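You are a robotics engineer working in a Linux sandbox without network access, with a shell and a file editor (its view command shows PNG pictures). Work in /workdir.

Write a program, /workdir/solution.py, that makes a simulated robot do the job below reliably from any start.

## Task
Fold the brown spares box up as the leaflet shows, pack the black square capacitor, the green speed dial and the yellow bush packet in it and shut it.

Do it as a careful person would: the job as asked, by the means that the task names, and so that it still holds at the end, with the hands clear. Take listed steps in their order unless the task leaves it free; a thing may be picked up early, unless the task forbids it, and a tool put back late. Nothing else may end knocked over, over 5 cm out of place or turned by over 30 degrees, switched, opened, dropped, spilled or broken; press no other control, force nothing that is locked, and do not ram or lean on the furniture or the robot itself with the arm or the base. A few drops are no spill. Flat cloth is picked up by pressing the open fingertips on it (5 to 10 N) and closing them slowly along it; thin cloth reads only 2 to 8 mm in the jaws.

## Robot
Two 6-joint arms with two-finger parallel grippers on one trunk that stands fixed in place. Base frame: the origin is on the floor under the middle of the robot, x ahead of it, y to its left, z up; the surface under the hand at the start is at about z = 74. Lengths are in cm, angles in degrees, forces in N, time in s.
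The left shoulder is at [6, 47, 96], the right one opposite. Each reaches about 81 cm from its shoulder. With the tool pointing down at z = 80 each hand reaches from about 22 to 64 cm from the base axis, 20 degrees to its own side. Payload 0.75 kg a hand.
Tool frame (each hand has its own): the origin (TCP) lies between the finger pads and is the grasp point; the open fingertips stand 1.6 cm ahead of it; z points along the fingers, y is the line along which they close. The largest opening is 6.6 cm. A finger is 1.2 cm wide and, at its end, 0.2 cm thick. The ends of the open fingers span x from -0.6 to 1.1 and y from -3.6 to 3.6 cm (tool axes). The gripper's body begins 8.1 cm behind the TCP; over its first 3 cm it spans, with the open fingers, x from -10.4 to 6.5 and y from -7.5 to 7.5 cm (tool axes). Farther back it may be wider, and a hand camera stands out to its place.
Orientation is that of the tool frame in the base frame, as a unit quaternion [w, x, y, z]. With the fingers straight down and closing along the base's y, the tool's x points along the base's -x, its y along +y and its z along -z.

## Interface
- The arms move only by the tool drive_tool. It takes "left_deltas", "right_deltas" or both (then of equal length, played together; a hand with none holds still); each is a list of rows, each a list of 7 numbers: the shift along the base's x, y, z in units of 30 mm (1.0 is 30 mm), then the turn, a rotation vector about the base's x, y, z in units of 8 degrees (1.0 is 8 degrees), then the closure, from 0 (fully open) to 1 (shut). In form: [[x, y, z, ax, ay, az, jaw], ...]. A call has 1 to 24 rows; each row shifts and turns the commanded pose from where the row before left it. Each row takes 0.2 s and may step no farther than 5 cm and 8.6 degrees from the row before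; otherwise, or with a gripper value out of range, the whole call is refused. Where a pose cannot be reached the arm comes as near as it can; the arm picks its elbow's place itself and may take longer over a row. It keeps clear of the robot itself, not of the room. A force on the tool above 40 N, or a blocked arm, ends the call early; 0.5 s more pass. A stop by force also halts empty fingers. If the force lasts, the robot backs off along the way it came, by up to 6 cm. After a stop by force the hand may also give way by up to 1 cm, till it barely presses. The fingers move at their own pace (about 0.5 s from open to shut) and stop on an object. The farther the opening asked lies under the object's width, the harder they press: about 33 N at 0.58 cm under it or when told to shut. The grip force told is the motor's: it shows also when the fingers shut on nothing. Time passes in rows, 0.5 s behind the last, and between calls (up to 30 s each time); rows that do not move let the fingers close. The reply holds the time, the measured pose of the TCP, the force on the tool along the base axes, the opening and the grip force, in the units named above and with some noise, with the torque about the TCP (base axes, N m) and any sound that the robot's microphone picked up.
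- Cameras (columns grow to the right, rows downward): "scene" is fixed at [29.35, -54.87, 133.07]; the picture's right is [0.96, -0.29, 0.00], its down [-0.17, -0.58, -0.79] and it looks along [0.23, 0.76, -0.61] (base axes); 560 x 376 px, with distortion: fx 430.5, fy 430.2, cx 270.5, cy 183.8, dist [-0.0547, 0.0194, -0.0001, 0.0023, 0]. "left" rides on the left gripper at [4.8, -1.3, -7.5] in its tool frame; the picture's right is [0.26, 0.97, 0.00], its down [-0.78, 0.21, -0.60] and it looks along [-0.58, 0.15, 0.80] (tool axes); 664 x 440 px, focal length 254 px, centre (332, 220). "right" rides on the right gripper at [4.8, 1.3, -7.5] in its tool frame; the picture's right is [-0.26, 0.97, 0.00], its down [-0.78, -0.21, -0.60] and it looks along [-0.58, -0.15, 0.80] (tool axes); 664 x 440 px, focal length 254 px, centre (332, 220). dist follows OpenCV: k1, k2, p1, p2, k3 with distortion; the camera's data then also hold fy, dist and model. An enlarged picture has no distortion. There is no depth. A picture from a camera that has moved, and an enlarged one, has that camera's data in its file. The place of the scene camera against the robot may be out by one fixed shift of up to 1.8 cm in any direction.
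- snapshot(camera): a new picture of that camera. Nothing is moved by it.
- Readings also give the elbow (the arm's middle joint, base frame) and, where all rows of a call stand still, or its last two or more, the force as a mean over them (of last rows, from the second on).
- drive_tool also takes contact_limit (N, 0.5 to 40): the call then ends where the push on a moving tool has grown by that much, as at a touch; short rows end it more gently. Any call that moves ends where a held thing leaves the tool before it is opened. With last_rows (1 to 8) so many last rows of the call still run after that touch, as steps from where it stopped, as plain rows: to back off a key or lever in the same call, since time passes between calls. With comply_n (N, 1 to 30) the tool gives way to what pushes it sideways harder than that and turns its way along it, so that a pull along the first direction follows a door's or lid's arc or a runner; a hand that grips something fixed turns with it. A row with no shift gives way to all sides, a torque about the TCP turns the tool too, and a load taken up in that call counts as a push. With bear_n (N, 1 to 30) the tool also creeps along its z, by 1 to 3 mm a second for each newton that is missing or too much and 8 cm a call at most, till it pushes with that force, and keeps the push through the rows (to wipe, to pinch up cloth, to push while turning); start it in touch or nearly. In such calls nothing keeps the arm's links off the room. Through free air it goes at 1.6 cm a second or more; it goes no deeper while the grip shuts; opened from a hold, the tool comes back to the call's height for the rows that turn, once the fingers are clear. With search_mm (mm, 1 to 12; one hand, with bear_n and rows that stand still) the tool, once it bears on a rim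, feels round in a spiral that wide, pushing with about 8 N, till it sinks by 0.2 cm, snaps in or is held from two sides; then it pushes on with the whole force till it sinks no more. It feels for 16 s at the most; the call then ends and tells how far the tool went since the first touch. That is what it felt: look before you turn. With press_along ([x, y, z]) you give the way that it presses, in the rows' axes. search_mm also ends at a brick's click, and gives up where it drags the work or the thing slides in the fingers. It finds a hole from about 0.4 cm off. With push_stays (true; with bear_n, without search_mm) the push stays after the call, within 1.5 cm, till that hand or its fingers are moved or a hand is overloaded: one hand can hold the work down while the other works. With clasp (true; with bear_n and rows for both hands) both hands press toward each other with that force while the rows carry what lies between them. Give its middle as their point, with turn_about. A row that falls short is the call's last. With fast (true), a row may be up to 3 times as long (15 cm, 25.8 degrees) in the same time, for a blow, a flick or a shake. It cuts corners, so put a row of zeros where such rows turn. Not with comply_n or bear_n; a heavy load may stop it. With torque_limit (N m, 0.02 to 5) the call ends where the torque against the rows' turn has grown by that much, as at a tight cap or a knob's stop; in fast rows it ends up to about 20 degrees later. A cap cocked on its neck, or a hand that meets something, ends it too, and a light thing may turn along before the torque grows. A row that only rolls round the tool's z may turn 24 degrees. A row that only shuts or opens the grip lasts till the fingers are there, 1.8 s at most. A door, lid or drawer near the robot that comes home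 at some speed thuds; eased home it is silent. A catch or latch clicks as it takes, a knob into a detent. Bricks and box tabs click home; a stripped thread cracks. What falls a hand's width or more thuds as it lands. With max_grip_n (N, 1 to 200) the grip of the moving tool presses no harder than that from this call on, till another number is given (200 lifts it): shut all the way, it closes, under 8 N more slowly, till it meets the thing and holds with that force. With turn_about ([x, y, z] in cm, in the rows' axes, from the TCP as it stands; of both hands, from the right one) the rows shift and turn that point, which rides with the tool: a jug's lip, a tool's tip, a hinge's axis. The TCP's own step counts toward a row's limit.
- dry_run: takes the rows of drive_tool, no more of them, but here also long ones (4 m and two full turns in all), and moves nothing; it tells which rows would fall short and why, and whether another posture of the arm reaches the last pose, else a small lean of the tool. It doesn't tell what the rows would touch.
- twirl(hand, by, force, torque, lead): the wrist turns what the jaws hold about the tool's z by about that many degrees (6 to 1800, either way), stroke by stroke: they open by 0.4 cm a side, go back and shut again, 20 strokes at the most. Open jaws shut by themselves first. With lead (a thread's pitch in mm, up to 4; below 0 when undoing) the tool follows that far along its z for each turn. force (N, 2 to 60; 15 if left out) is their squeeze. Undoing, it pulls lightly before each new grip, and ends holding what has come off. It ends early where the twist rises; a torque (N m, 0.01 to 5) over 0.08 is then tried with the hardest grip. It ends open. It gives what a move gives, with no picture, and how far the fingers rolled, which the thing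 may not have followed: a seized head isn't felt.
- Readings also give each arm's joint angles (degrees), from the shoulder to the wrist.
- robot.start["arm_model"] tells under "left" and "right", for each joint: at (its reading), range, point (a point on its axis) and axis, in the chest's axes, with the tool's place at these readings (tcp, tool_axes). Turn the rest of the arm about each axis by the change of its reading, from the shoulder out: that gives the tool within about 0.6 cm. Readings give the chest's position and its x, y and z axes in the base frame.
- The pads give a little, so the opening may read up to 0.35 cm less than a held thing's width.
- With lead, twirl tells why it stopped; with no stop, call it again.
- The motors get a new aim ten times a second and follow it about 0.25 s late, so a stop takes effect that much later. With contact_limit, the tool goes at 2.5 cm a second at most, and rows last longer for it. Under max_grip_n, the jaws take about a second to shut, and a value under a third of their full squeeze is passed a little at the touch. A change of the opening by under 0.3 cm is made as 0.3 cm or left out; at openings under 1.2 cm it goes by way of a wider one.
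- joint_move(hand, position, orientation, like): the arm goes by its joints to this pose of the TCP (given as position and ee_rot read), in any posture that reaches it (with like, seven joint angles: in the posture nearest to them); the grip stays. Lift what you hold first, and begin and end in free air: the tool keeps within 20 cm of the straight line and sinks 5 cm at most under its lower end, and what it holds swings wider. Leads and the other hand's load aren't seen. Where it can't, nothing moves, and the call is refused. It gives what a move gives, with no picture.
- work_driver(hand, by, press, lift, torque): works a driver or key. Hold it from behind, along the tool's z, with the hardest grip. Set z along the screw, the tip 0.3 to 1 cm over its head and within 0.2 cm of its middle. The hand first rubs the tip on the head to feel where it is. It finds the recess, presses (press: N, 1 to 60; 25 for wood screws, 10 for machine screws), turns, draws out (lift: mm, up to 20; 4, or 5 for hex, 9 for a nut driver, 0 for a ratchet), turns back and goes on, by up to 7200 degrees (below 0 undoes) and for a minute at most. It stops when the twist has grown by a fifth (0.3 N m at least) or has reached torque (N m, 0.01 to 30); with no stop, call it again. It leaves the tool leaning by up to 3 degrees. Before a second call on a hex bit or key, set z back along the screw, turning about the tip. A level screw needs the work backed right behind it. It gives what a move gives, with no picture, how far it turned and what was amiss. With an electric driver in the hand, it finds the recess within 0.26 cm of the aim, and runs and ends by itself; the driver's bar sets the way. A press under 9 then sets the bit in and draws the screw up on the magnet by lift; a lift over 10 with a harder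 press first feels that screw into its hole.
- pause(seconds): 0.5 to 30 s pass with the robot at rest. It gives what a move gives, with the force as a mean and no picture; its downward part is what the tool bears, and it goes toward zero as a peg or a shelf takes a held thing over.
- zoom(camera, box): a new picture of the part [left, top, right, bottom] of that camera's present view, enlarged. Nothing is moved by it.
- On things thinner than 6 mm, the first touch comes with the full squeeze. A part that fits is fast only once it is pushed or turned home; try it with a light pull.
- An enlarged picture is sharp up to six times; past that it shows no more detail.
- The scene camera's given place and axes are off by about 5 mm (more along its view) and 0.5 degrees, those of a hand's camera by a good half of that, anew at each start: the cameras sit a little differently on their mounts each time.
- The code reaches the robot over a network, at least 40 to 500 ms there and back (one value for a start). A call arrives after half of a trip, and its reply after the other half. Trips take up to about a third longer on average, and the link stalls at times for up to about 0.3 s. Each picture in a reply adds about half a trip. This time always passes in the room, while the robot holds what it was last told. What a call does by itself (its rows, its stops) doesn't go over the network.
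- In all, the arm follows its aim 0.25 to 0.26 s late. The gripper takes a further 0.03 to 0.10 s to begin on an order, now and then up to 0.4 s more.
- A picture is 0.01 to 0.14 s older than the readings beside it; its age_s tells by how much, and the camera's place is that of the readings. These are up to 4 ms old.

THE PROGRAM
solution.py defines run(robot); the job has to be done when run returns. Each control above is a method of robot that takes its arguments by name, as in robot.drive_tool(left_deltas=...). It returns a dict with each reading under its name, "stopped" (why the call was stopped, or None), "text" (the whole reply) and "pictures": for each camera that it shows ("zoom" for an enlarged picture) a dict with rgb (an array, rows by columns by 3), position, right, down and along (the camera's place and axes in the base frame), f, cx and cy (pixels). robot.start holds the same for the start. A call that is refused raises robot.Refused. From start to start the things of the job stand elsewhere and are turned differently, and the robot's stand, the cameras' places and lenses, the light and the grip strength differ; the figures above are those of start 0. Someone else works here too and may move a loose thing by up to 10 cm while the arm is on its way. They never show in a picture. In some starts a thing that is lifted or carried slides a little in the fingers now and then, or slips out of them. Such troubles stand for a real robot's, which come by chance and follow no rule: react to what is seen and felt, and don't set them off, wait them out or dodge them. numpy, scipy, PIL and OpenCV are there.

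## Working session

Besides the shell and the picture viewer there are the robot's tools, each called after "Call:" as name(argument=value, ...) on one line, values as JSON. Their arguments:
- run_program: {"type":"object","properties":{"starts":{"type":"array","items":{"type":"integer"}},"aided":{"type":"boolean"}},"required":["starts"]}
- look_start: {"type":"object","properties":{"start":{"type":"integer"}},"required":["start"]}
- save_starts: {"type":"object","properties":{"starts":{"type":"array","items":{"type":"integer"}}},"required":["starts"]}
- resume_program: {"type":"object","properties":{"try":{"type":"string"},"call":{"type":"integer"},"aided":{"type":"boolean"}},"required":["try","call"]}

Start 0 reads:
time: 0.0
left_position: [43.25, 38.37, 100.89]
left_ee_rot: [-0.007, 0.0, 1.0, 0.002]
left_wrist_force: [-0.1, -0.1, -0.3]
left_torque: [0.04, 0.0, -0.02]
left_width: 6.59
left_grasp_force: 0.1
left_joint angles: [13.1, 5.6, 0.0, 92.8, 0.0, 82.4, 13.0]
left_elbow: [14.6, 44.99, 125.31]
right_position: [34.96, -4.62, 101.86]
right_ee_rot: [-0.004, -0.002, 1.0, -0.007]
right_wrist_force: [1.6, 1.0, 0.2]
right_torque: [0.03, 0.04, 0.0]
right_width: 6.59
right_grasp_force: 0.1
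right_joint angles: [55.6, 34.8, 0.0, 46.3, 0.0, 99.8, 55.3]
right_elbow: [18.4, -28.8, 117.21]
chest position: [-0.01, 0.01, 96.0]
chest axes: [[1.0, 0.0004, 0.0], [-0.0004, 1.0, 0.0], [0.0, 0.0, 1.0]]
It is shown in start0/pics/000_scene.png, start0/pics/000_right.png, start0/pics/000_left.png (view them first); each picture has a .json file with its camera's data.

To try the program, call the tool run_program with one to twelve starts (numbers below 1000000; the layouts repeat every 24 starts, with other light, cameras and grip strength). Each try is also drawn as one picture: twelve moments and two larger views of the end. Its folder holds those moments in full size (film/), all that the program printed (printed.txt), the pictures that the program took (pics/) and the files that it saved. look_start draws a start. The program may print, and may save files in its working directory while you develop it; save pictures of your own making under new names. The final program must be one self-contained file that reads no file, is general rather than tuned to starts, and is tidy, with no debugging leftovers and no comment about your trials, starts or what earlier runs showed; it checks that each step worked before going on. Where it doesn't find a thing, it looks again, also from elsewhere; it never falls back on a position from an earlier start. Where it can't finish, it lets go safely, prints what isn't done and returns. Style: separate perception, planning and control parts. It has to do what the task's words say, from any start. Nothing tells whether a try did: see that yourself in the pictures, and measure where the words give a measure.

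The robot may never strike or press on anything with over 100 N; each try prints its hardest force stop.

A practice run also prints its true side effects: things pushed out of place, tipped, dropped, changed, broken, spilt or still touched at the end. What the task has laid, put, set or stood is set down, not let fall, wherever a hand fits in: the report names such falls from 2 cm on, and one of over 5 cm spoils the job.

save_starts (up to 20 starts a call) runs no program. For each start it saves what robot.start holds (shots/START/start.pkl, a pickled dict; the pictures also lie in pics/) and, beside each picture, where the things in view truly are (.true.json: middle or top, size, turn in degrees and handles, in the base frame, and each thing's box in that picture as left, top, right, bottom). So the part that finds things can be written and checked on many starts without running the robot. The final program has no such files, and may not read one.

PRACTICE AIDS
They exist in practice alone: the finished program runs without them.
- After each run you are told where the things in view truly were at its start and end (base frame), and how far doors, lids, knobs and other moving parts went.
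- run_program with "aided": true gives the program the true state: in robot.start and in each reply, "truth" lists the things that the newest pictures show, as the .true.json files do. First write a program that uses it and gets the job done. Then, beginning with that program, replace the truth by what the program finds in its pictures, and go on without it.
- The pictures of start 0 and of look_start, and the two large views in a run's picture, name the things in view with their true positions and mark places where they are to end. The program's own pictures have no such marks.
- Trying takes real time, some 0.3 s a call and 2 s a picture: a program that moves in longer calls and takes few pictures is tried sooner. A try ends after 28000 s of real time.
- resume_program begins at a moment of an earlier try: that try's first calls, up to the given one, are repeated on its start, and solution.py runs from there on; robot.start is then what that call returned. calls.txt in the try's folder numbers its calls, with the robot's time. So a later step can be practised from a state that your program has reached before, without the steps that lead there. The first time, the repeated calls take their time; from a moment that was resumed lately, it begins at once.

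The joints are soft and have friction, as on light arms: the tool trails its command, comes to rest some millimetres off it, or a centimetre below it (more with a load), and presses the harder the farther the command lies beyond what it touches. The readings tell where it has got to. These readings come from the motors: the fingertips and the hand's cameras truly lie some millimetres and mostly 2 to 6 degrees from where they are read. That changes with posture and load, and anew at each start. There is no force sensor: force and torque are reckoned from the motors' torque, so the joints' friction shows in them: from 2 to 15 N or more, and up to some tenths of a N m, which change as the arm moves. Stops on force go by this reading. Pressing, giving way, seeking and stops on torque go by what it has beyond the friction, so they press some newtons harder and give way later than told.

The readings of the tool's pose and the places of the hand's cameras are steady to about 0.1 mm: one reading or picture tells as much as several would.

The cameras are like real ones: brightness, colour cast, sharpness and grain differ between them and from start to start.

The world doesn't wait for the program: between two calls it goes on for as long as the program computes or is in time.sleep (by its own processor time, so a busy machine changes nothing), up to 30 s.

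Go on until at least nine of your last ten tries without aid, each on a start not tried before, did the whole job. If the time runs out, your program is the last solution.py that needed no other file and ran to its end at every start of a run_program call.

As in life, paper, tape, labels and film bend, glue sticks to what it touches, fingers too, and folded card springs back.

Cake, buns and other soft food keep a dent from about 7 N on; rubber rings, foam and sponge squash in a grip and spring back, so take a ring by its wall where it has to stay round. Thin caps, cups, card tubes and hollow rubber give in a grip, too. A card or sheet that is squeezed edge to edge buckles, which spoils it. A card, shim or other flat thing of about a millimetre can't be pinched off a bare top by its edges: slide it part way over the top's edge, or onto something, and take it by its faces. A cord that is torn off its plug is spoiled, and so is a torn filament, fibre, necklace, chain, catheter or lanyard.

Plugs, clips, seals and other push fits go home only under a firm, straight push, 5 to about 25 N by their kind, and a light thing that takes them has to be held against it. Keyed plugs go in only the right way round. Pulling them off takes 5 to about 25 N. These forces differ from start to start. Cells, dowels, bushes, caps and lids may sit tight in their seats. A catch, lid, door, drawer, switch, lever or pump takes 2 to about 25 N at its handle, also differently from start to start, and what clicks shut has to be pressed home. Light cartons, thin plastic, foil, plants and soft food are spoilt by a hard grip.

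```bash
cd /workdir; ls -laR . | head -100; cat start0/pics/*.json; nproc; free -g; python3 -V
```

```text
.:
total 16
drwxr-xr-x  4 agent agent 4096 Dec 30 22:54 .
drwxr-xr-x 22 root  root  4096 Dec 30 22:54 ..
drwxr-xr-x  2 agent agent 4096 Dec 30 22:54 pics
drwxr-xr-x  3 agent agent 4096 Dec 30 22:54 start0

./pics:
total 8
drwxr-xr-x 2 agent agent 4096 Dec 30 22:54 .
drwxr-xr-x 4 agent agent 4096 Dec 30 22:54 ..

./start0:
total 12
drwxr-xr-x 3 agent agent 4096 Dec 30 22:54 .
drwxr-xr-x 4 agent agent 4096 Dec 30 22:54 ..
drwxr-xr-x 2 agent agent 4096 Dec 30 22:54 pics

./start0/pics:
total 1144
drwxr-xr-x 2 agent agent   4096 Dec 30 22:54 .
drwxr-xr-x 3 agent agent   4096 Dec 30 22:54 ..
-rw-r--r-- 1 agent agent    195 Jan  1  1970 000_left.json
-rw-r--r-- 1 agent agent 370455 Jan  1  1970 000_left.png
-rw-r--r-- 1 agent agent    196 Jan  1  1970 000_right.json
-rw-r--r-- 1 agent agent 437885 Jan  1  1970 000_right.png
-rw-r--r-- 1 agent agent    275 Jan  1  1970 000_scene.json
-rw-r--r-- 1 agent agent 339642 Jan  1  1970 000_scene.png
{"position": [38.61, 37.09, 108.36], "right": [-0.2559, 0.9667, 0.0076], "down": [0.7829, 0.2027, 0.5881], "along": [0.567, 0.1564, -0.8088], "f": 254.2, "cx": 332.0, "cy": 220.0, "age_s": 0.044}{"position": [30.21, -3.29, 109.4], "right": [0.2508, 0.9679, -0.0144], "down": [0.7814, -0.1937, 0.5932], "along": [0.5713, -0.1601, -0.805], "f": 254.2, "cx": 332.0, "cy": 220.0, "age_s": 0.017}{"position": [29.35, -54.87, 133.07], "right": [0.9584, -0.2855, 0.0], "down": [-0.1742, -0.585, -0.7921], "along": [0.2261, 0.7592, -0.6104], "f": 430.5, "cx": 270.5, "cy": 183.8, "fy": 430.2, "dist": [-0.0547, 0.0194, -0.0001, 0.0023, 0], "model": "radial", "age_s": 0.107}2
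               total        used        free      shared  buff/cache   available
Mem:               3           0           3           0           0           3
Swap:              0           0           0
Python 3.13.15
```

View /workdir/start0/pics/000_scene.png

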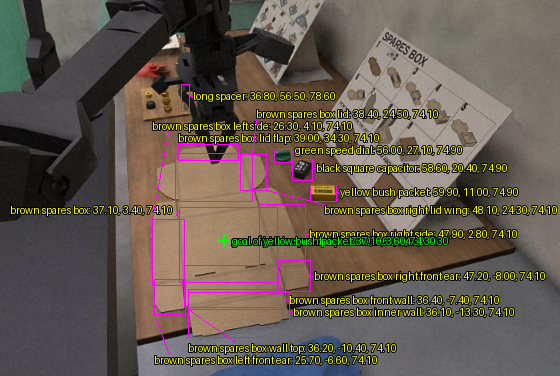

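View /workdir/start0/pics/000_right.png

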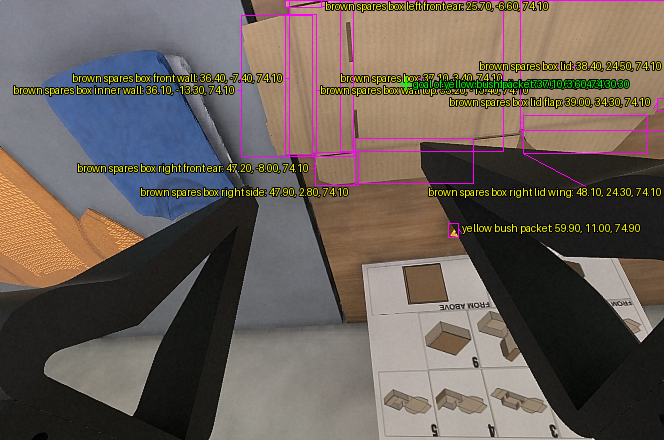

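View /workdir/start0/pics/000_left.png

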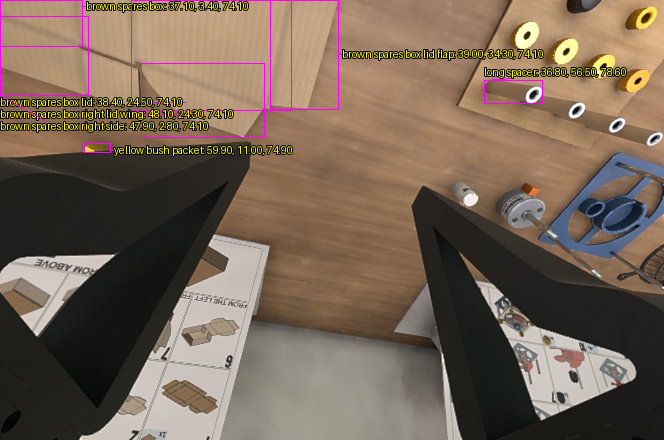

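Call:
save_starts(starts=[0,1,2,3,4,5,6,7,8,9,10,11])

```text
shots/0: start.pkl, pics/000_scene.true.json, pics/000_right.true.json, pics/000_left.true.json
shots/1: start.pkl, pics/000_scene.true.json, pics/000_right.true.json, pics/000_left.true.json
shots/2: start.pkl, pics/000_scene.true.json, pics/000_right.true.json, pics/000_left.true.json
shots/3: start.pkl, pics/000_scene.true.json, pics/000_right.true.json, pics/000_left.true.json
shots/4: start.pkl, pics/000_scene.true.json, pics/000_right.true.json, pics/000_left.true.json
shots/5: start.pkl, pics/000_scene.true.json, pics/000_right.true.json, pics/000_left.true.json
shots/6: start.pkl, pics/000_scene.true.json, pics/000_right.true.json, pics/000_left.true.json
shots/7: start.pkl, pics/000_scene.true.json, pics/000_right.true.json, pics/000_left.true.json
shots/8: start.pkl, pics/000_scene.true.json, pics/000_right.true.json, pics/000_left.true.json
shots/9: start.pkl, pics/000_scene.true.json, pics/000_right.true.json, pics/000_left.true.json
shots/10: start.pkl, pics/000_scene.true.json, pics/000_right.true.json, pics/000_left.true.json
shots/11: start.pkl, pics/000_scene.true.json, pics/000_right.true.json, pics/000_left.true.json
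```

```bash
cd /workdir; ls -R shots | head -30; cat shots/0/pics/*scene.true.json; python3 -c "
import pickle
d=pickle.load(open('shots/0/start.pkl','rb'))
for k,v in d.items():
    if k!='pictures': print(k,':',v)
for k,v in d['pictures'].items():
    print(k,{a:b for a,b in v.items() if a!='rgb'})
"; pip list 2>/dev/null
```

```text
shots:
0
1
10
11
2
3
4
5
6
7
8
9

shots/0:
pics
start.pkl

shots/0/pics:
000_left.json
000_left.png
000_left.true.json
000_right.json
000_right.png
000_right.true.json
000_scene.json
000_scene.png
000_scene.true.json

shots/1:
{"time_s": 0.0, "things": [{"name": "brown spares box", "centre": [37.1, 3.4, 74.1], "size": [16.3, 16.3, 0.3], "yaw": -4.0, "tilt": 0, "foot_top_z": [74.0, 74.3], "box": [179, 207, 277, 282]}, {"name": "black square capacitor", "centre": [58.6, 20.4, 74.9], "size": [5.6, 3.0, 1.9], "yaw": 47.0, "tilt": 0, "foot_top_z": [74.0, 75.9], "box": [292, 159, 312, 180]}, {"name": "brown spares box inside", "top": [37.1, 3.6, 74.3], "size": [13.6, 12.6], "yaw": -4.0}, {"name": "green speed dial", "centre": [56.0, 27.1, 74.9], "size": [4.0, 4.0, 1.9], "yaw": 176.0, "tilt": 0, "foot_top_z": [74.0, 75.9], "box": [274, 149, 291, 162]}, {"name": "yellow bush packet", "centre": [59.9, 11.0, 74.9], "size": [5.0, 3.2, 1.8], "yaw": 162.0, "tilt": 0, "foot_top_z": [74.0, 75.8], "box": [310, 185, 336, 201]}, {"name": "brown spares box lid flap", "centre": [39.0, 34.3, 74.1], "handles": [[39.1, 35.8, 74.1]], "moves": "turns", "axis": [1.0, -0.06, 0.0], "pivot": [38.9, 32.1, 74.1], "now": 0.0, "shut_open": [90.0, 0.0], "box": [178, 144, 238, 160]}, {"name": "brown spares box front wall", "centre": [36.4, -7.4, 74.1], "moves": "turns", "axis": [-1.0, 0.06, 0.0], "pivot": [36.6, -4.7, 74.1], "now": -0.0, "shut_open": [90.0, 0.0], "box": [184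, 265, 285, 307]}, {"name": "brown spares box wall top", "centre": [36.2, -10.4, 74.1], "moves": "turns", "axis": [-1.0, 0.06, 0.0], "pivot": [36.3, -10.0, 74.1], "now": -0.0, "shut_open": [90.0, 0.0], "box": [188, 289, 283, 309]}, {"name": "brown spares box inner wall", "centre": [36.1, -13.3, 74.1], "handles": [[36.0, -15.1, 74.1]], "moves": "turns", "axis": [-1.0, 0.06, 0.0], "pivot": [36.2, -10.7, 74.1], "now": 0.0, "shut_open": [90.0, 0.0], "box": [188, 292, 289, 337]}, {"name": "long spacer", "centre": [36.8, 56.5, 78.6], "size": [1.3, 1.3, 7.6], "yaw": 90.0, "tilt": 0, "foot_top_z": [74.8, 82.4], "box": [181, 84, 189, 111]}, {"name": "brown spares box left front ear", "centre": [25.7, -6.6, 74.1], "handles": [[26.6, -9.0, 74.1]], "moves": "turns", "axis": [-1.0, 0.06, 0.0], "pivot": [25.8, -3.7, 74.1], "now": -0.0, "shut_open": [90.0, 0.0], "box": [154, 279, 185, 314]}, {"name": "brown spares box right front ear", "centre": [47.2, -8.0, 74.1], "handles": [[46.7, -10.2, 74.1]], "moves": "turns", "axis": [-1.0, 0.06, 0.0], "pivot": [47.5, -5.0, 74.1], "now": -0.0, "shut_open": [90.0, 0.0], "box": [278, 260, 310, 291]}, {"name": "brown spares box left side", "centre": [26.3, 4.1, 74.1], "moves": "turns", "axis": [0.06, 1.0, 0.0], "pivot": [29.0, 3.9, 74.1], "now": -0.0, "shut_open": [90.0, 0.0], "box": [152, 219, 184, 285]}, {"name": "brown spares box lid", "centre": [38.4, 24.5, 74.1], "moves": "turns", "axis": [1.0, -0.06, 0.0], "pivot": [37.9, 16.9, 74.1], "now": 0.0, "shut_open": [90.0, 0.0], "box": [175, 153, 252, 201]}, {"name": "brown spares box right lid wing", "centre": [48.1, 24.3, 74.1], "handles": [[49.9, 25.4, 74.1]], "moves": "turns", "axis": [-0.06, -1.0, 0.0], "pivot": [46.1, 24.1, 74.1], "now": 0.0, "shut_open": [90.0, 0.0], "box": [240, 154, 266, 190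]}, {"name": "brown spares box right side", "centre": [47.9, 2.8, 74.1], "moves": "turns", "axis": [-0.06, -1.0, 0.0], "pivot": [45.2, 2.9, 74.1], "now": -0.0, "shut_open": [90.0, 0.0], "box": [259, 204, 305, 265]}]}stopped : None
text : time: 0.0
left_position: [43.25, 38.37, 100.89]
left_ee_rot: [-0.007, 0.0, 1.0, 0.002]
left_wrist_force: [-0.1, -0.1, -0.3]
left_torque: [0.04, 0.0, -0.02]
left_width: 6.59
left_grasp_force: 0.1
left_joint angles: [13.1, 5.6, 0.0, 92.8, 0.0, 82.4, 13.0]
left_elbow: [14.6, 44.99, 125.31]
right_position: [34.96, -4.62, 101.86]
right_ee_rot: [-0.004, -0.002, 1.0, -0.007]
right_wrist_force: [1.6, 1.0, 0.2]
right_torque: [0.03, 0.04, 0.0]
right_width: 6.59
right_grasp_force: 0.1
right_joint angles: [55.6, 34.8, 0.0, 46.3, 0.0, 99.8, 55.3]
right_elbow: [18.4, -28.8, 117.21]
chest position: [-0.01, 0.01, 96.0]
chest axes: [[1.0, 0.0004, 0.0], [-0.0004, 1.0, 0.0], [0.0, 0.0, 1.0]]
time : 0.0
left_position : [43.25, 38.37, 100.89]
left_ee_rot : [-0.007, 0.0, 1.0, 0.002]
left_wrist_force : [-0.1, -0.1, -0.3]
left_torque : [0.04, 0.0, -0.02]
left_width : 6.59
left_grasp_force : 0.1
left_joint angles : [13.1, 5.6, 0.0, 92.8, 0.0, 82.4, 13.0]
left_elbow : [14.6, 44.99, 125.31]
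right_position : [34.96, -4.62, 101.86]
right_ee_rot : [-0.004, -0.002, 1.0, -0.007]
right_wrist_force : [1.6, 1.0, 0.2]
right_torque : [0.03, 0.04, 0.0]
right_width : 6.59
right_grasp_force : 0.1
right_joint angles : [55.6, 34.8, 0.0, 46.3, 0.0, 99.8, 55.3]
right_elbow : [18.4, -28.8, 117.21]
chest position : [-0.01, 0.01, 96.0]
chest axes : [[1.0, 0.0004, 0.0], [-0.0004, 1.0, 0.0], [0.0, 0.0, 1.0]]
arm_model : {'left': {'at': [13.06, 5.63, 0.0, 92.82, 0.02, 82.39, 12.97], 'range': [[-175.0, 175.0], [-104.0, 70.0], [0.0, 0.0], [2.0, 178.0], [-175.0, 175.0], [-105.0, 126.0], [-175.0, 175.0]], 'point': [[6.0, 47.0, -4.8], [6.0, 47.0, 0.0], [6.0, 47.0, 0.0], [14.64, 45.0, 29.27], [33.91, 40.52, 26.33], [43.55, 38.29, 24.86], [43.4, 38.32, 14.39]], 'axis': [[0.0, 0.0, -1.0], [0.226, 0.9741, 0.0], [0.0, 0.0, 0.0], [0.226, 0.9741, 0.0], [-0.9636, 0.2236, 0.1469], [0.226, 0.9741, -0.0003], [0.0143, -0.003, 0.9999]], 'slides': [False, False, False, False, False, False, False], 'tcp': [43.27, 38.35, 4.89], 'tool_axes': [[-0.9999, 0.0007, 0.0136], [0.0008, 1.0, 0.003], [-0.0136, 0.003, -0.9999]]}, 'right': {'at': [55.64, 34.83, 0.0, 46.34, 0.02, 99.83, 55.34], 'range': [[-175.0, 175.0], [-104.0, 70.0], [0.0, 0.0], [2.0, 178.0], [-175.0, 175.0], [-105.0, 126.0], [-175.0, 175.0]], 'point': [[6.0, -47.0, -4.81], [6.0, -47.0, 0.0], [6.0, -47.0, 0.0], [18.43, -28.82, 21.23], [29.58, -12.51, 24.3], [35.16, -4.35, 25.83], [35.05, -4.5, 15.36]], 'axis': [[0.0, 0.0, 1.0], [-0.8255, 0.5644, 0.0], [0.0, 0.0, 0.0], [-0.8255, 0.5644, 0.0], [0.5577, 0.8157, 0.1535], [-0.8255, 0.5644, 0.0003], [-0.0101, -0.0142, -0.9998]], 'slides': [False, False, False, False, False, False, False], 'tcp': [34.97, -4.63, 5.86], 'tool_axes': [[-0.9999, -0.0044, 0.0094], [-0.0046, 0.9999, -0.0142], [-0.0093, -0.0142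, -0.9999]]}}
scene {'position': array([ 29.35, -54.87, 133.07]), 'right': array([ 0.9584, -0.2855,  0.    ]), 'down': array([-0.1742, -0.585 , -0.7921]), 'along': array([ 0.2261,  0.7592, -0.6104]), 'f': 430.5, 'cx': 270.5, 'cy': 183.8, 'fy': 430.2, 'dist': array([-0.0547,  0.0194, -0.0001,  0.0023,  0.    ]), 'model': 'radial', 'age_s': 0.107}
right {'position': array([ 30.21,  -3.29, 109.4 ]), 'right': array([ 0.2508,  0.9679, -0.0144]), 'down': array([ 0.7814, -0.1937,  0.5932]), 'along': array([ 0.5713, -0.1601, -0.805 ]), 'f': 254.2, 'cx': 332.0, 'cy': 220.0, 'age_s': 0.017}
left {'position': array([ 38.61,  37.09, 108.36]), 'right': array([-0.2559,  0.9667,  0.0076]), 'down': array([0.7829, 0.2027, 0.5881]), 'along': array([ 0.567 ,  0.1564, -0.8088]), 'f': 254.2, 'cx': 332.0, 'cy': 220.0, 'age_s': 0.044}
```

Call:
save_starts(starts=[12,13,14,15,16,17,18,19,20,21,22,23])

```text
shots/12: start.pkl, pics/000_scene.true.json, pics/000_right.true.json, pics/000_left.true.json
shots/13: start.pkl, pics/000_scene.true.json, pics/000_right.true.json, pics/000_left.true.json
shots/14: start.pkl, pics/000_scene.true.json, pics/000_right.true.json, pics/000_left.true.json
shots/15: start.pkl, pics/000_scene.true.json, pics/000_right.true.json, pics/000_left.true.json
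shots/16: start.pkl, pics/000_scene.true.json, pics/000_right.true.json, pics/000_left.true.json
shots/17: start.pkl, pics/000_scene.true.json, pics/000_right.true.json, pics/000_left.true.json
shots/18: start.pkl, pics/000_scene.true.json, pics/000_right.true.json, pics/000_left.true.json
shots/19: start.pkl, pics/000_scene.true.json, pics/000_right.true.json, pics/000_left.true.json
shots/20: start.pkl, pics/000_scene.true.json, pics/000_right.true.json, pics/000_left.true.json
shots/21: start.pkl, pics/000_scene.true.json, pics/000_right.true.json, pics/000_left.true.json
shots/22: start.pkl, pics/000_scene.true.json, pics/000_right.true.json, pics/000_left.true.json
shots/23: start.pkl, pics/000_scene.true.json, pics/000_right.true.json, pics/000_left.true.json
```

```bash
cd /workdir; mkdir -p dev; cat > solution.py <<'E'
import pickle
def run(robot):
    r = robot.zoom(camera="scene", box=[300,20,560,260])
    r = robot.zoom(camera="scene", box=[350,20,470,130])
    r = robot.zoom(camera="scene", box=[440,50,560,170])
    r = robot.zoom(camera="scene", box=[320,90,440,200])
    r = robot.zoom(camera="scene", box=[400,130,540,250])
    r = robot.zoom(camera="scene", box=[130,130,350,350])
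    print(r['text'])
    print({k:v for k,v in r['pictures']['zoom'].items() if k!='rgb'}, r['pictures']['zoom']['rgb'].shape)
    print(robot.start.get('truth'))
E

```

```text
(no output)
```

Call:
run_program(starts=[0], aided=true)

```text
start 0: the program ran to its end; ended at 1 s after 6 calls; force stops 0; side effects: none; picture: runs/003_start0/film.png
truly, at the start (base frame, cm): brown spares box middle [37.1, 3.4, 74.1], turned -4.0 degrees; black square capacitor middle [58.6, 20.4, 74.9], turned 47.0 degrees; brown spares box inside top [37.1, 3.6, 74.3], turned -4.0 degrees; green speed dial middle [56.0, 27.1, 74.9], turned 176.0 degrees; yellow bush packet middle [59.9, 11.0, 74.9], turned 162.0 degrees; brown spares box lid flap middle [39.0, 34.3, 74.1], turned to 0.0 degrees (shut 90.0, open 0.0); brown spares box front wall middle [36.4, -7.4, 74.1], turned to -0.0 degrees (shut 90.0, open 0.0); brown spares box wall top middle [36.2, -10.4, 74.1], turned to -0.0 degrees (shut 90.0, open 0.0); brown spares box inner wall middle [36.1, -13.3, 74.1], turned to 0.0 degrees (shut 90.0, open 0.0); long spacer middle [36.8, 56.5, 78.6], turned 90.0 degrees; brown spares box left front ear middle [25.7, -6.6, 74.1], turned to -0.0 degrees (shut 90.0, open 0.0); brown spares box right front ear middle [47.2, -8.0, 74.1], turned to -0.0 degrees (shut 90.0, open 0.0); brown spares box left side middle [26.3, 4.1, 74.1], turned to -0.0 degrees (shut 90.0, open 0.0); brown spares box lid middle [38.4, 24.5, 74.1], turned to 0.0 degrees (shut 90.0, open 0.0); brown spares box right lid wing middle [48.1, 24.3, 74.1], turned to 0.0 degrees (shut 90.0, open 0.0); brown spares box right side middle [47.9, 2.8, 74.1], turned to -0.0 degrees (shut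 90.0, open 0.0)
truly, at the end (base frame, cm): brown spares box middle [37.1, 3.4, 74.1], turned -4.0 degrees; black square capacitor middle [58.6, 20.4, 74.9], turned 47.0 degrees; brown spares box inside top [37.1, 3.6, 74.3], turned -4.0 degrees; green speed dial middle [56.0, 27.1, 74.9], turned 176.0 degrees; yellow bush packet middle [59.9, 11.0, 74.9], turned 162.0 degrees; brown spares box lid flap middle [39.0, 34.3, 74.1], turned to 0.0 degrees (shut 90.0, open 0.0); brown spares box front wall middle [36.4, -7.4, 74.1], turned to -0.0 degrees (shut 90.0, open 0.0); brown spares box wall top middle [36.2, -10.4, 74.1], turned to -0.0 degrees (shut 90.0, open 0.0); brown spares box inner wall middle [36.1, -13.3, 74.1], turned to 0.0 degrees (shut 90.0, open 0.0); brown spares box left front ear middle [25.7, -6.6, 74.1], turned to -0.0 degrees (shut 90.0, open 0.0); long spacer middle [36.8, 56.5, 78.6], turned 90.0 degrees; brown spares box right front ear middle [47.2, -8.0, 74.1], turned to -0.0 degrees (shut 90.0, open 0.0); brown spares box left side middle [26.3, 4.1, 74.1], turned to -0.0 degrees (shut 90.0, open 0.0); brown spares box lid middle [38.4, 24.5, 74.1], turned to 0.0 degrees (shut 90.0, open 0.0); brown spares box right lid wing middle [48.1, 24.3, 74.1], turned to 0.0 degrees (shut 90.0, open 0.0); brown spares box right side middle [47.9, 2.8, 74.1], turned to -0.0 degrees (shut 90.0, open 0.0)
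truly, parts that move: brown spares box lid flap turns from 90 (shut) to 0 (open) degrees: 0 at the start, 0 to 0 on the way, 0 at the end; brown spares box front wall turns from 90 (shut) to 0 (open) degrees: -0 at the start, -0 to -0 on the way, -0 at the end; brown spares box wall top turns from 90 (shut) to 0 (open) degrees: -0 at the start, -0 to -0 on the way, -0 at the end; brown spares box inner wall turns from 90 (shut) to 0 (open) degrees: 0 at the start, 0 to 0 on the way, 0 at the end; brown spares box left front ear turns from 90 (shut) to 0 (open) degrees: -0 at the start, -0 to -0 on the way, -0 at the end; brown spares box right front ear turns from 90 (shut) to 0 (open) degrees: -0 at the start, -0 to -0 on the way, -0 at the end; brown spares box left side turns from 90 (shut) to 0 (open) degrees: -0 at the start, -0 to -0 on the way, -0 at the end; brown spares box lid turns from 90 (shut) to 0 (open) degrees: 0 at the start, 0 to 0 on the way, 0 at the end
wn spares box inside', 'top': [37.1, 3.6, 74.3], 'size': [13.6, 12.6], 'yaw': -4.0}, {'name': 'green speed dial', 'centre': [56.0, 27.1, 74.9], 'size': [4.0, 4.0, 1.9], 'yaw': 176.0, 'tilt': 0, 'foot_top_z': [74.0, 75.9]}, {'name': 'yellow bush packet', 'centre': [59.9, 11.0, 74.9], 'size': [5.0, 3.2, 1.8], 'yaw': 162.0, 'tilt': 0, 'foot_top_z': [74.0, 75.8]}, {'name': 'brown spares box lid flap', 'centre': [39.0, 34.3, 74.1], 'handles': [[39.1, 35.8, 74.1]], 'moves': 'turns', 'axis': [1.0, -0.06, 0.0], 'pivot': [38.9, 32.1, 74.1], 'now': 0.0, 'shut_open': [90.0, 0.0]}, {'name': 'brown spares box front wall', 'centre': [36.4, -7.4, 74.1], 'moves': 'turns', 'axis': [-1.0, 0.06, 0.0], 'pivot': [36.6, -4.7, 74.1], 'now': -0.0, 'shut_open': [90.0, 0.0]}, {'name': 'brown spares box wall top', 'centre':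 [36.2, -10.4, 74.1], 'moves': 'turns', 'axis': [-1.0, 0.06, 0.0], 'pivot': [36.3, -10.0, 74.1], 'now': -0.0, 'shut_open': [90.0, 0.0]}, {'name': 'brown spares box inner wall', 'centre': [36.1, -13.3, 74.1], 'handles': [[36.0, -15.1, 74.1]], 'moves': 'turns', 'axis': [-1.0, 0.06, 0.0], 'pivot': [36.2, -10.7, 74.1], 'now': 0.0, 'shut_open': [90.0, 0.0]}, {'name': 'long spacer', 'centre': [36.8, 56.5, 78.6], 'size': [1.3, 1.3, 7.6], 'yaw': 90.0, 'tilt': 0, 'foot_top_z': [74.8, 82.4]}, {'name': 'brown spares box left front ear', 'centre': [25.7, -6.6, 74.1], 'handles': [[26.6, -9.0, 74.1]], 'moves': 'turns', 'axis': [-1.0, 0.06, 0.0], 'pivot': [25.8, -3.7, 74.1], 'now': -0.0, 'shut_open': [90.0, 0.0]}, {'name': 'brown spares box right front ear', 'centre': [47.2, -8.0, 74.1], 'handles': [[46.7, -10.2, 74.1]], 'moves': 'turns', 'axis': [-1.0, 0.06, 0.0], 'pivot': [47.5, -5.0, 74.1], 'now': -0.0, 'shut_open': [90.0, 0.0]}, {'name': 'brown spares box left side', 'centre': [26.3, 4.1, 74.1], 'moves': 'turns', 'axis': [0.06, 1.0, 0.0], 'pivot': [29.0, 3.9, 74.1], 'now': -0.0, 'shut_open': [90.0, 0.0]}, {'name': 'brown spares box lid', 'centre': [38.4, 24.5, 74.1], 'moves': 'turns', 'axis': [1.0, -0.06, 0.0], 'pivot': [37.9, 16.9, 74.1], 'now': 0.0, 'shut_open': [90.0, 0.0]}, {'name': 'brown spares box right lid wing', 'centre': [48.1, 24.3, 74.1], 'handles': [[49.9, 25.4, 74.1]], 'moves': 'turns', 'axis': [-0.06, -1.0, 0.0], 'pivot': [46.1, 24.1, 74.1], 'now': 0.0, 'shut_open': [90.0, 0.0]}, {'name': 'brown spares box right side', 'centre': [47.9, 2.8, 74.1], 'moves': 'turns', 'axis': [-0.06, -1.0, 0.0], 'pivot': [45.2, 2.9, 74.1], 'now': -0.0, 'shut_open': [90.0, 0.0]}]
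```

```bash
cd /workdir; ls -R runs/003_start0; cat runs/003_start0/calls.txt; head -c 1500 runs/003_start0/printed.txt; python3 -c "import numpy, scipy, cv2, PIL; print(numpy.__version__, scipy.__version__, cv2.__version__, PIL.__version__)"; python3 -c "import matplotlib; print(matplotlib.__version__)"; python3 -c "import mujoco"; which gcc g++ cc
```

```text
runs/003_start0:
calls.txt
film
film.png
pics
printed.txt
solution.py

runs/003_start0/film:
00_0s.png
01_0s.png
02_0s.png
03_0s.png
04_0s.png
05_0s.png
06_1s.png
07_1s.png
08_1s.png
09_1s.png
10_1s.png
11_1s.png

runs/003_start0/pics:
000_left.json
000_left.png
000_right.json
000_right.png
000_scene.json
000_scene.png
001_zoom.json
001_zoom.png
002_zoom.json
002_zoom.png
003_zoom.json
003_zoom.png
004_zoom.json
004_zoom.png
005_zoom.json
005_zoom.png
006_zoom.json
006_zoom.png
1 0.1 s zoom
2 0.3 s zoom
3 0.5 s zoom
4 0.6 s zoom
5 0.8 s zoom
6 1.0 s zoom
1.68 times; it has an f, cx and cy of its own
{'position': array([ 29.35, -54.87, 133.07]), 'right': array([ 0.9584, -0.2855,  0.    ]), 'down': array([-0.1742, -0.585 , -0.7921]), 'along': array([ 0.2261,  0.7592, -0.6104]), 'f': 724.4, 'cx': 332.8, 'cy': 91.3, 'age_s': 0.122} (375, 560, 3)
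[{'name': 'brown spares box', 'centre': [37.1, 3.4, 74.1], 'size': [16.3, 16.3, 0.3], 'yaw': -4.0, 'tilt': 0, 'foot_top_z': [74.0, 74.3]}, {'name': 'black square capacitor', 'centre': [58.6, 20.4, 74.9], 'size': [5.6, 3.0, 1.9], 'yaw': 47.0, 'tilt': 0, 'foot_top_z': [74.0, 75.9]}, {'name': 'brown spares box inside', 'top': [37.1, 3.6, 74.3], 'size': [13.6, 12.6], 'yaw': -4.0}, {'name': 'green speed dial', 'centre': [56.0, 27.1, 74.9], 'size': [4.0, 4.0, 1.9], 'yaw': 176.0, 'tilt': 0, 'foot_top_z': [74.0, 75.9]}, {'name': 'yellow bush packet', 'centre': [59.9, 11.0, 74.9], 'size': [5.0, 3.2, 1.8], 'yaw': 162.0, 'tilt': 0, 'foot_top_z': [74.0, 75.8]}, {'name': 'brown spares box lid flap', 'centre': [39.0, 34.3, 74.1], 'handles': [[39.1, 35.8, 74.1]], 'moves': 'turns', 'axis': [1.0, -0.06, 0.0], 'pivot': [38.9, 32.1, 74.1], 'now': 0.0, 'shut_open': [90.0, 0.0]}, {'name': 'brown spares box front wall', 'centre': [36.4, -7.4, 74.1], 'moves': 'turns', 'axis': [-1.0, 0.06, 0.0], 'pivot': [36.6, -4.7, 74.1], 'now': -0.0, 'shut_open': [90.0, 0.0]}, {'name': 'brown spares box wall top', 'centre': [36.2, -10.4, 74.1], 'moves': 'turns', 'axis': [-1.0, 0.06, 0.0], 'pivot': [36.3, -10.0, 74.1], 'now': 2.3.5 1.16.1 4.12.0 12.3.0Traceback (most recent call last):
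  File "<string>", line 1, in <module>
    import matplotlib; print(matplotlib.__version__)
    ^^^^^^^^^^^^^^^^^
ModuleNotFoundError: No module named 'matplotlib'
which: no gcc in (/usr/local/sbin:/usr/local/bin:/usr/sbin:/usr/bin:/sbin:/bin)
which: no g++ in (/usr/local/sbin:/usr/local/bin:/usr/sbin:/usr/bin:/sbin:/bin)
which: no cc in (/usr/local/sbin:/usr/local/bin:/usr/sbin:/usr/bin:/sbin:/bin)
```

View /workdir/runs/003_start0/film.png

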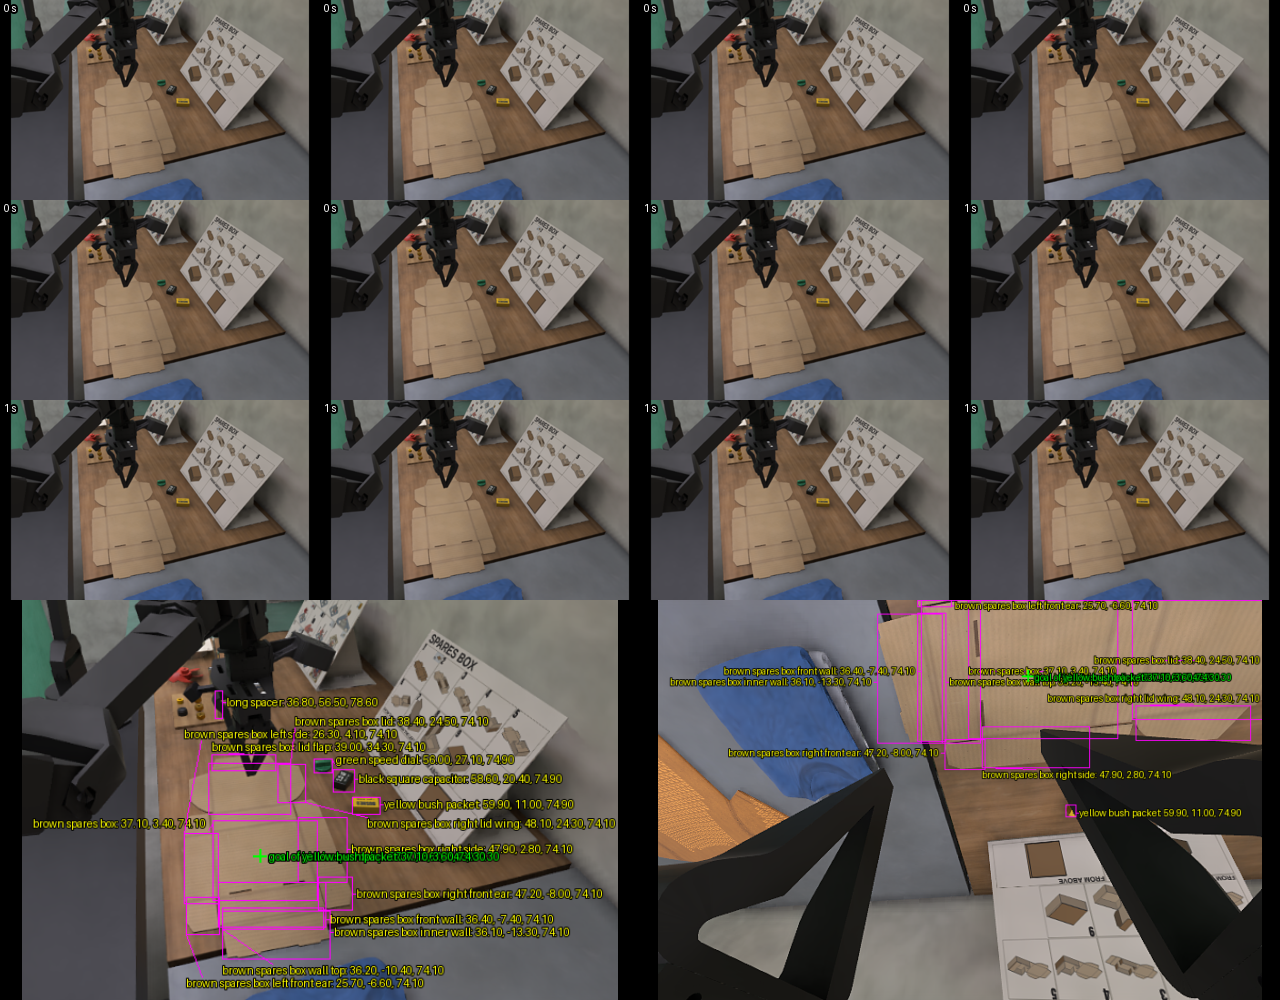

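View /workdir/runs/003_start0/pics/001_zoom.png

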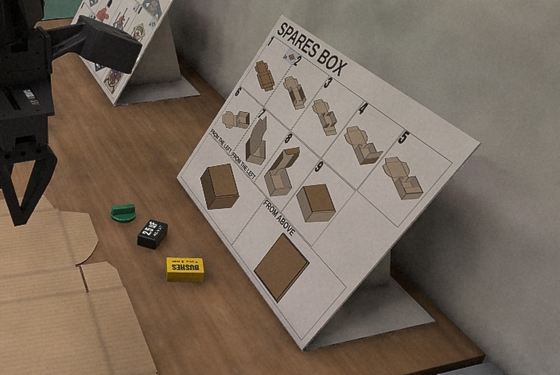

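```bash
cd /workdir; python3 -c "
from PIL import Image
ims=[Image.open(f'runs/003_start0/pics/00{i}_zoom.png') for i in (2,3,4,5)]
print([i.size for i in ims])
W,H=ims[0].size
o=Image.new('RGB',(W*2,H*2))
for k,i in enumerate(ims): o.paste(i,((k%2)*W,(k//2)*H))
o=o.resize((W*3,H*3),Image.LANCZOS)
o.save('dev/a.png')
Image.open('runs/003_start0/pics/006_zoom.png').resize((1120,750),Image.LANCZOS).save('dev/b.png')
"
```

```text
[(560, 375), (560, 375), (560, 375), (560, 375)]
```

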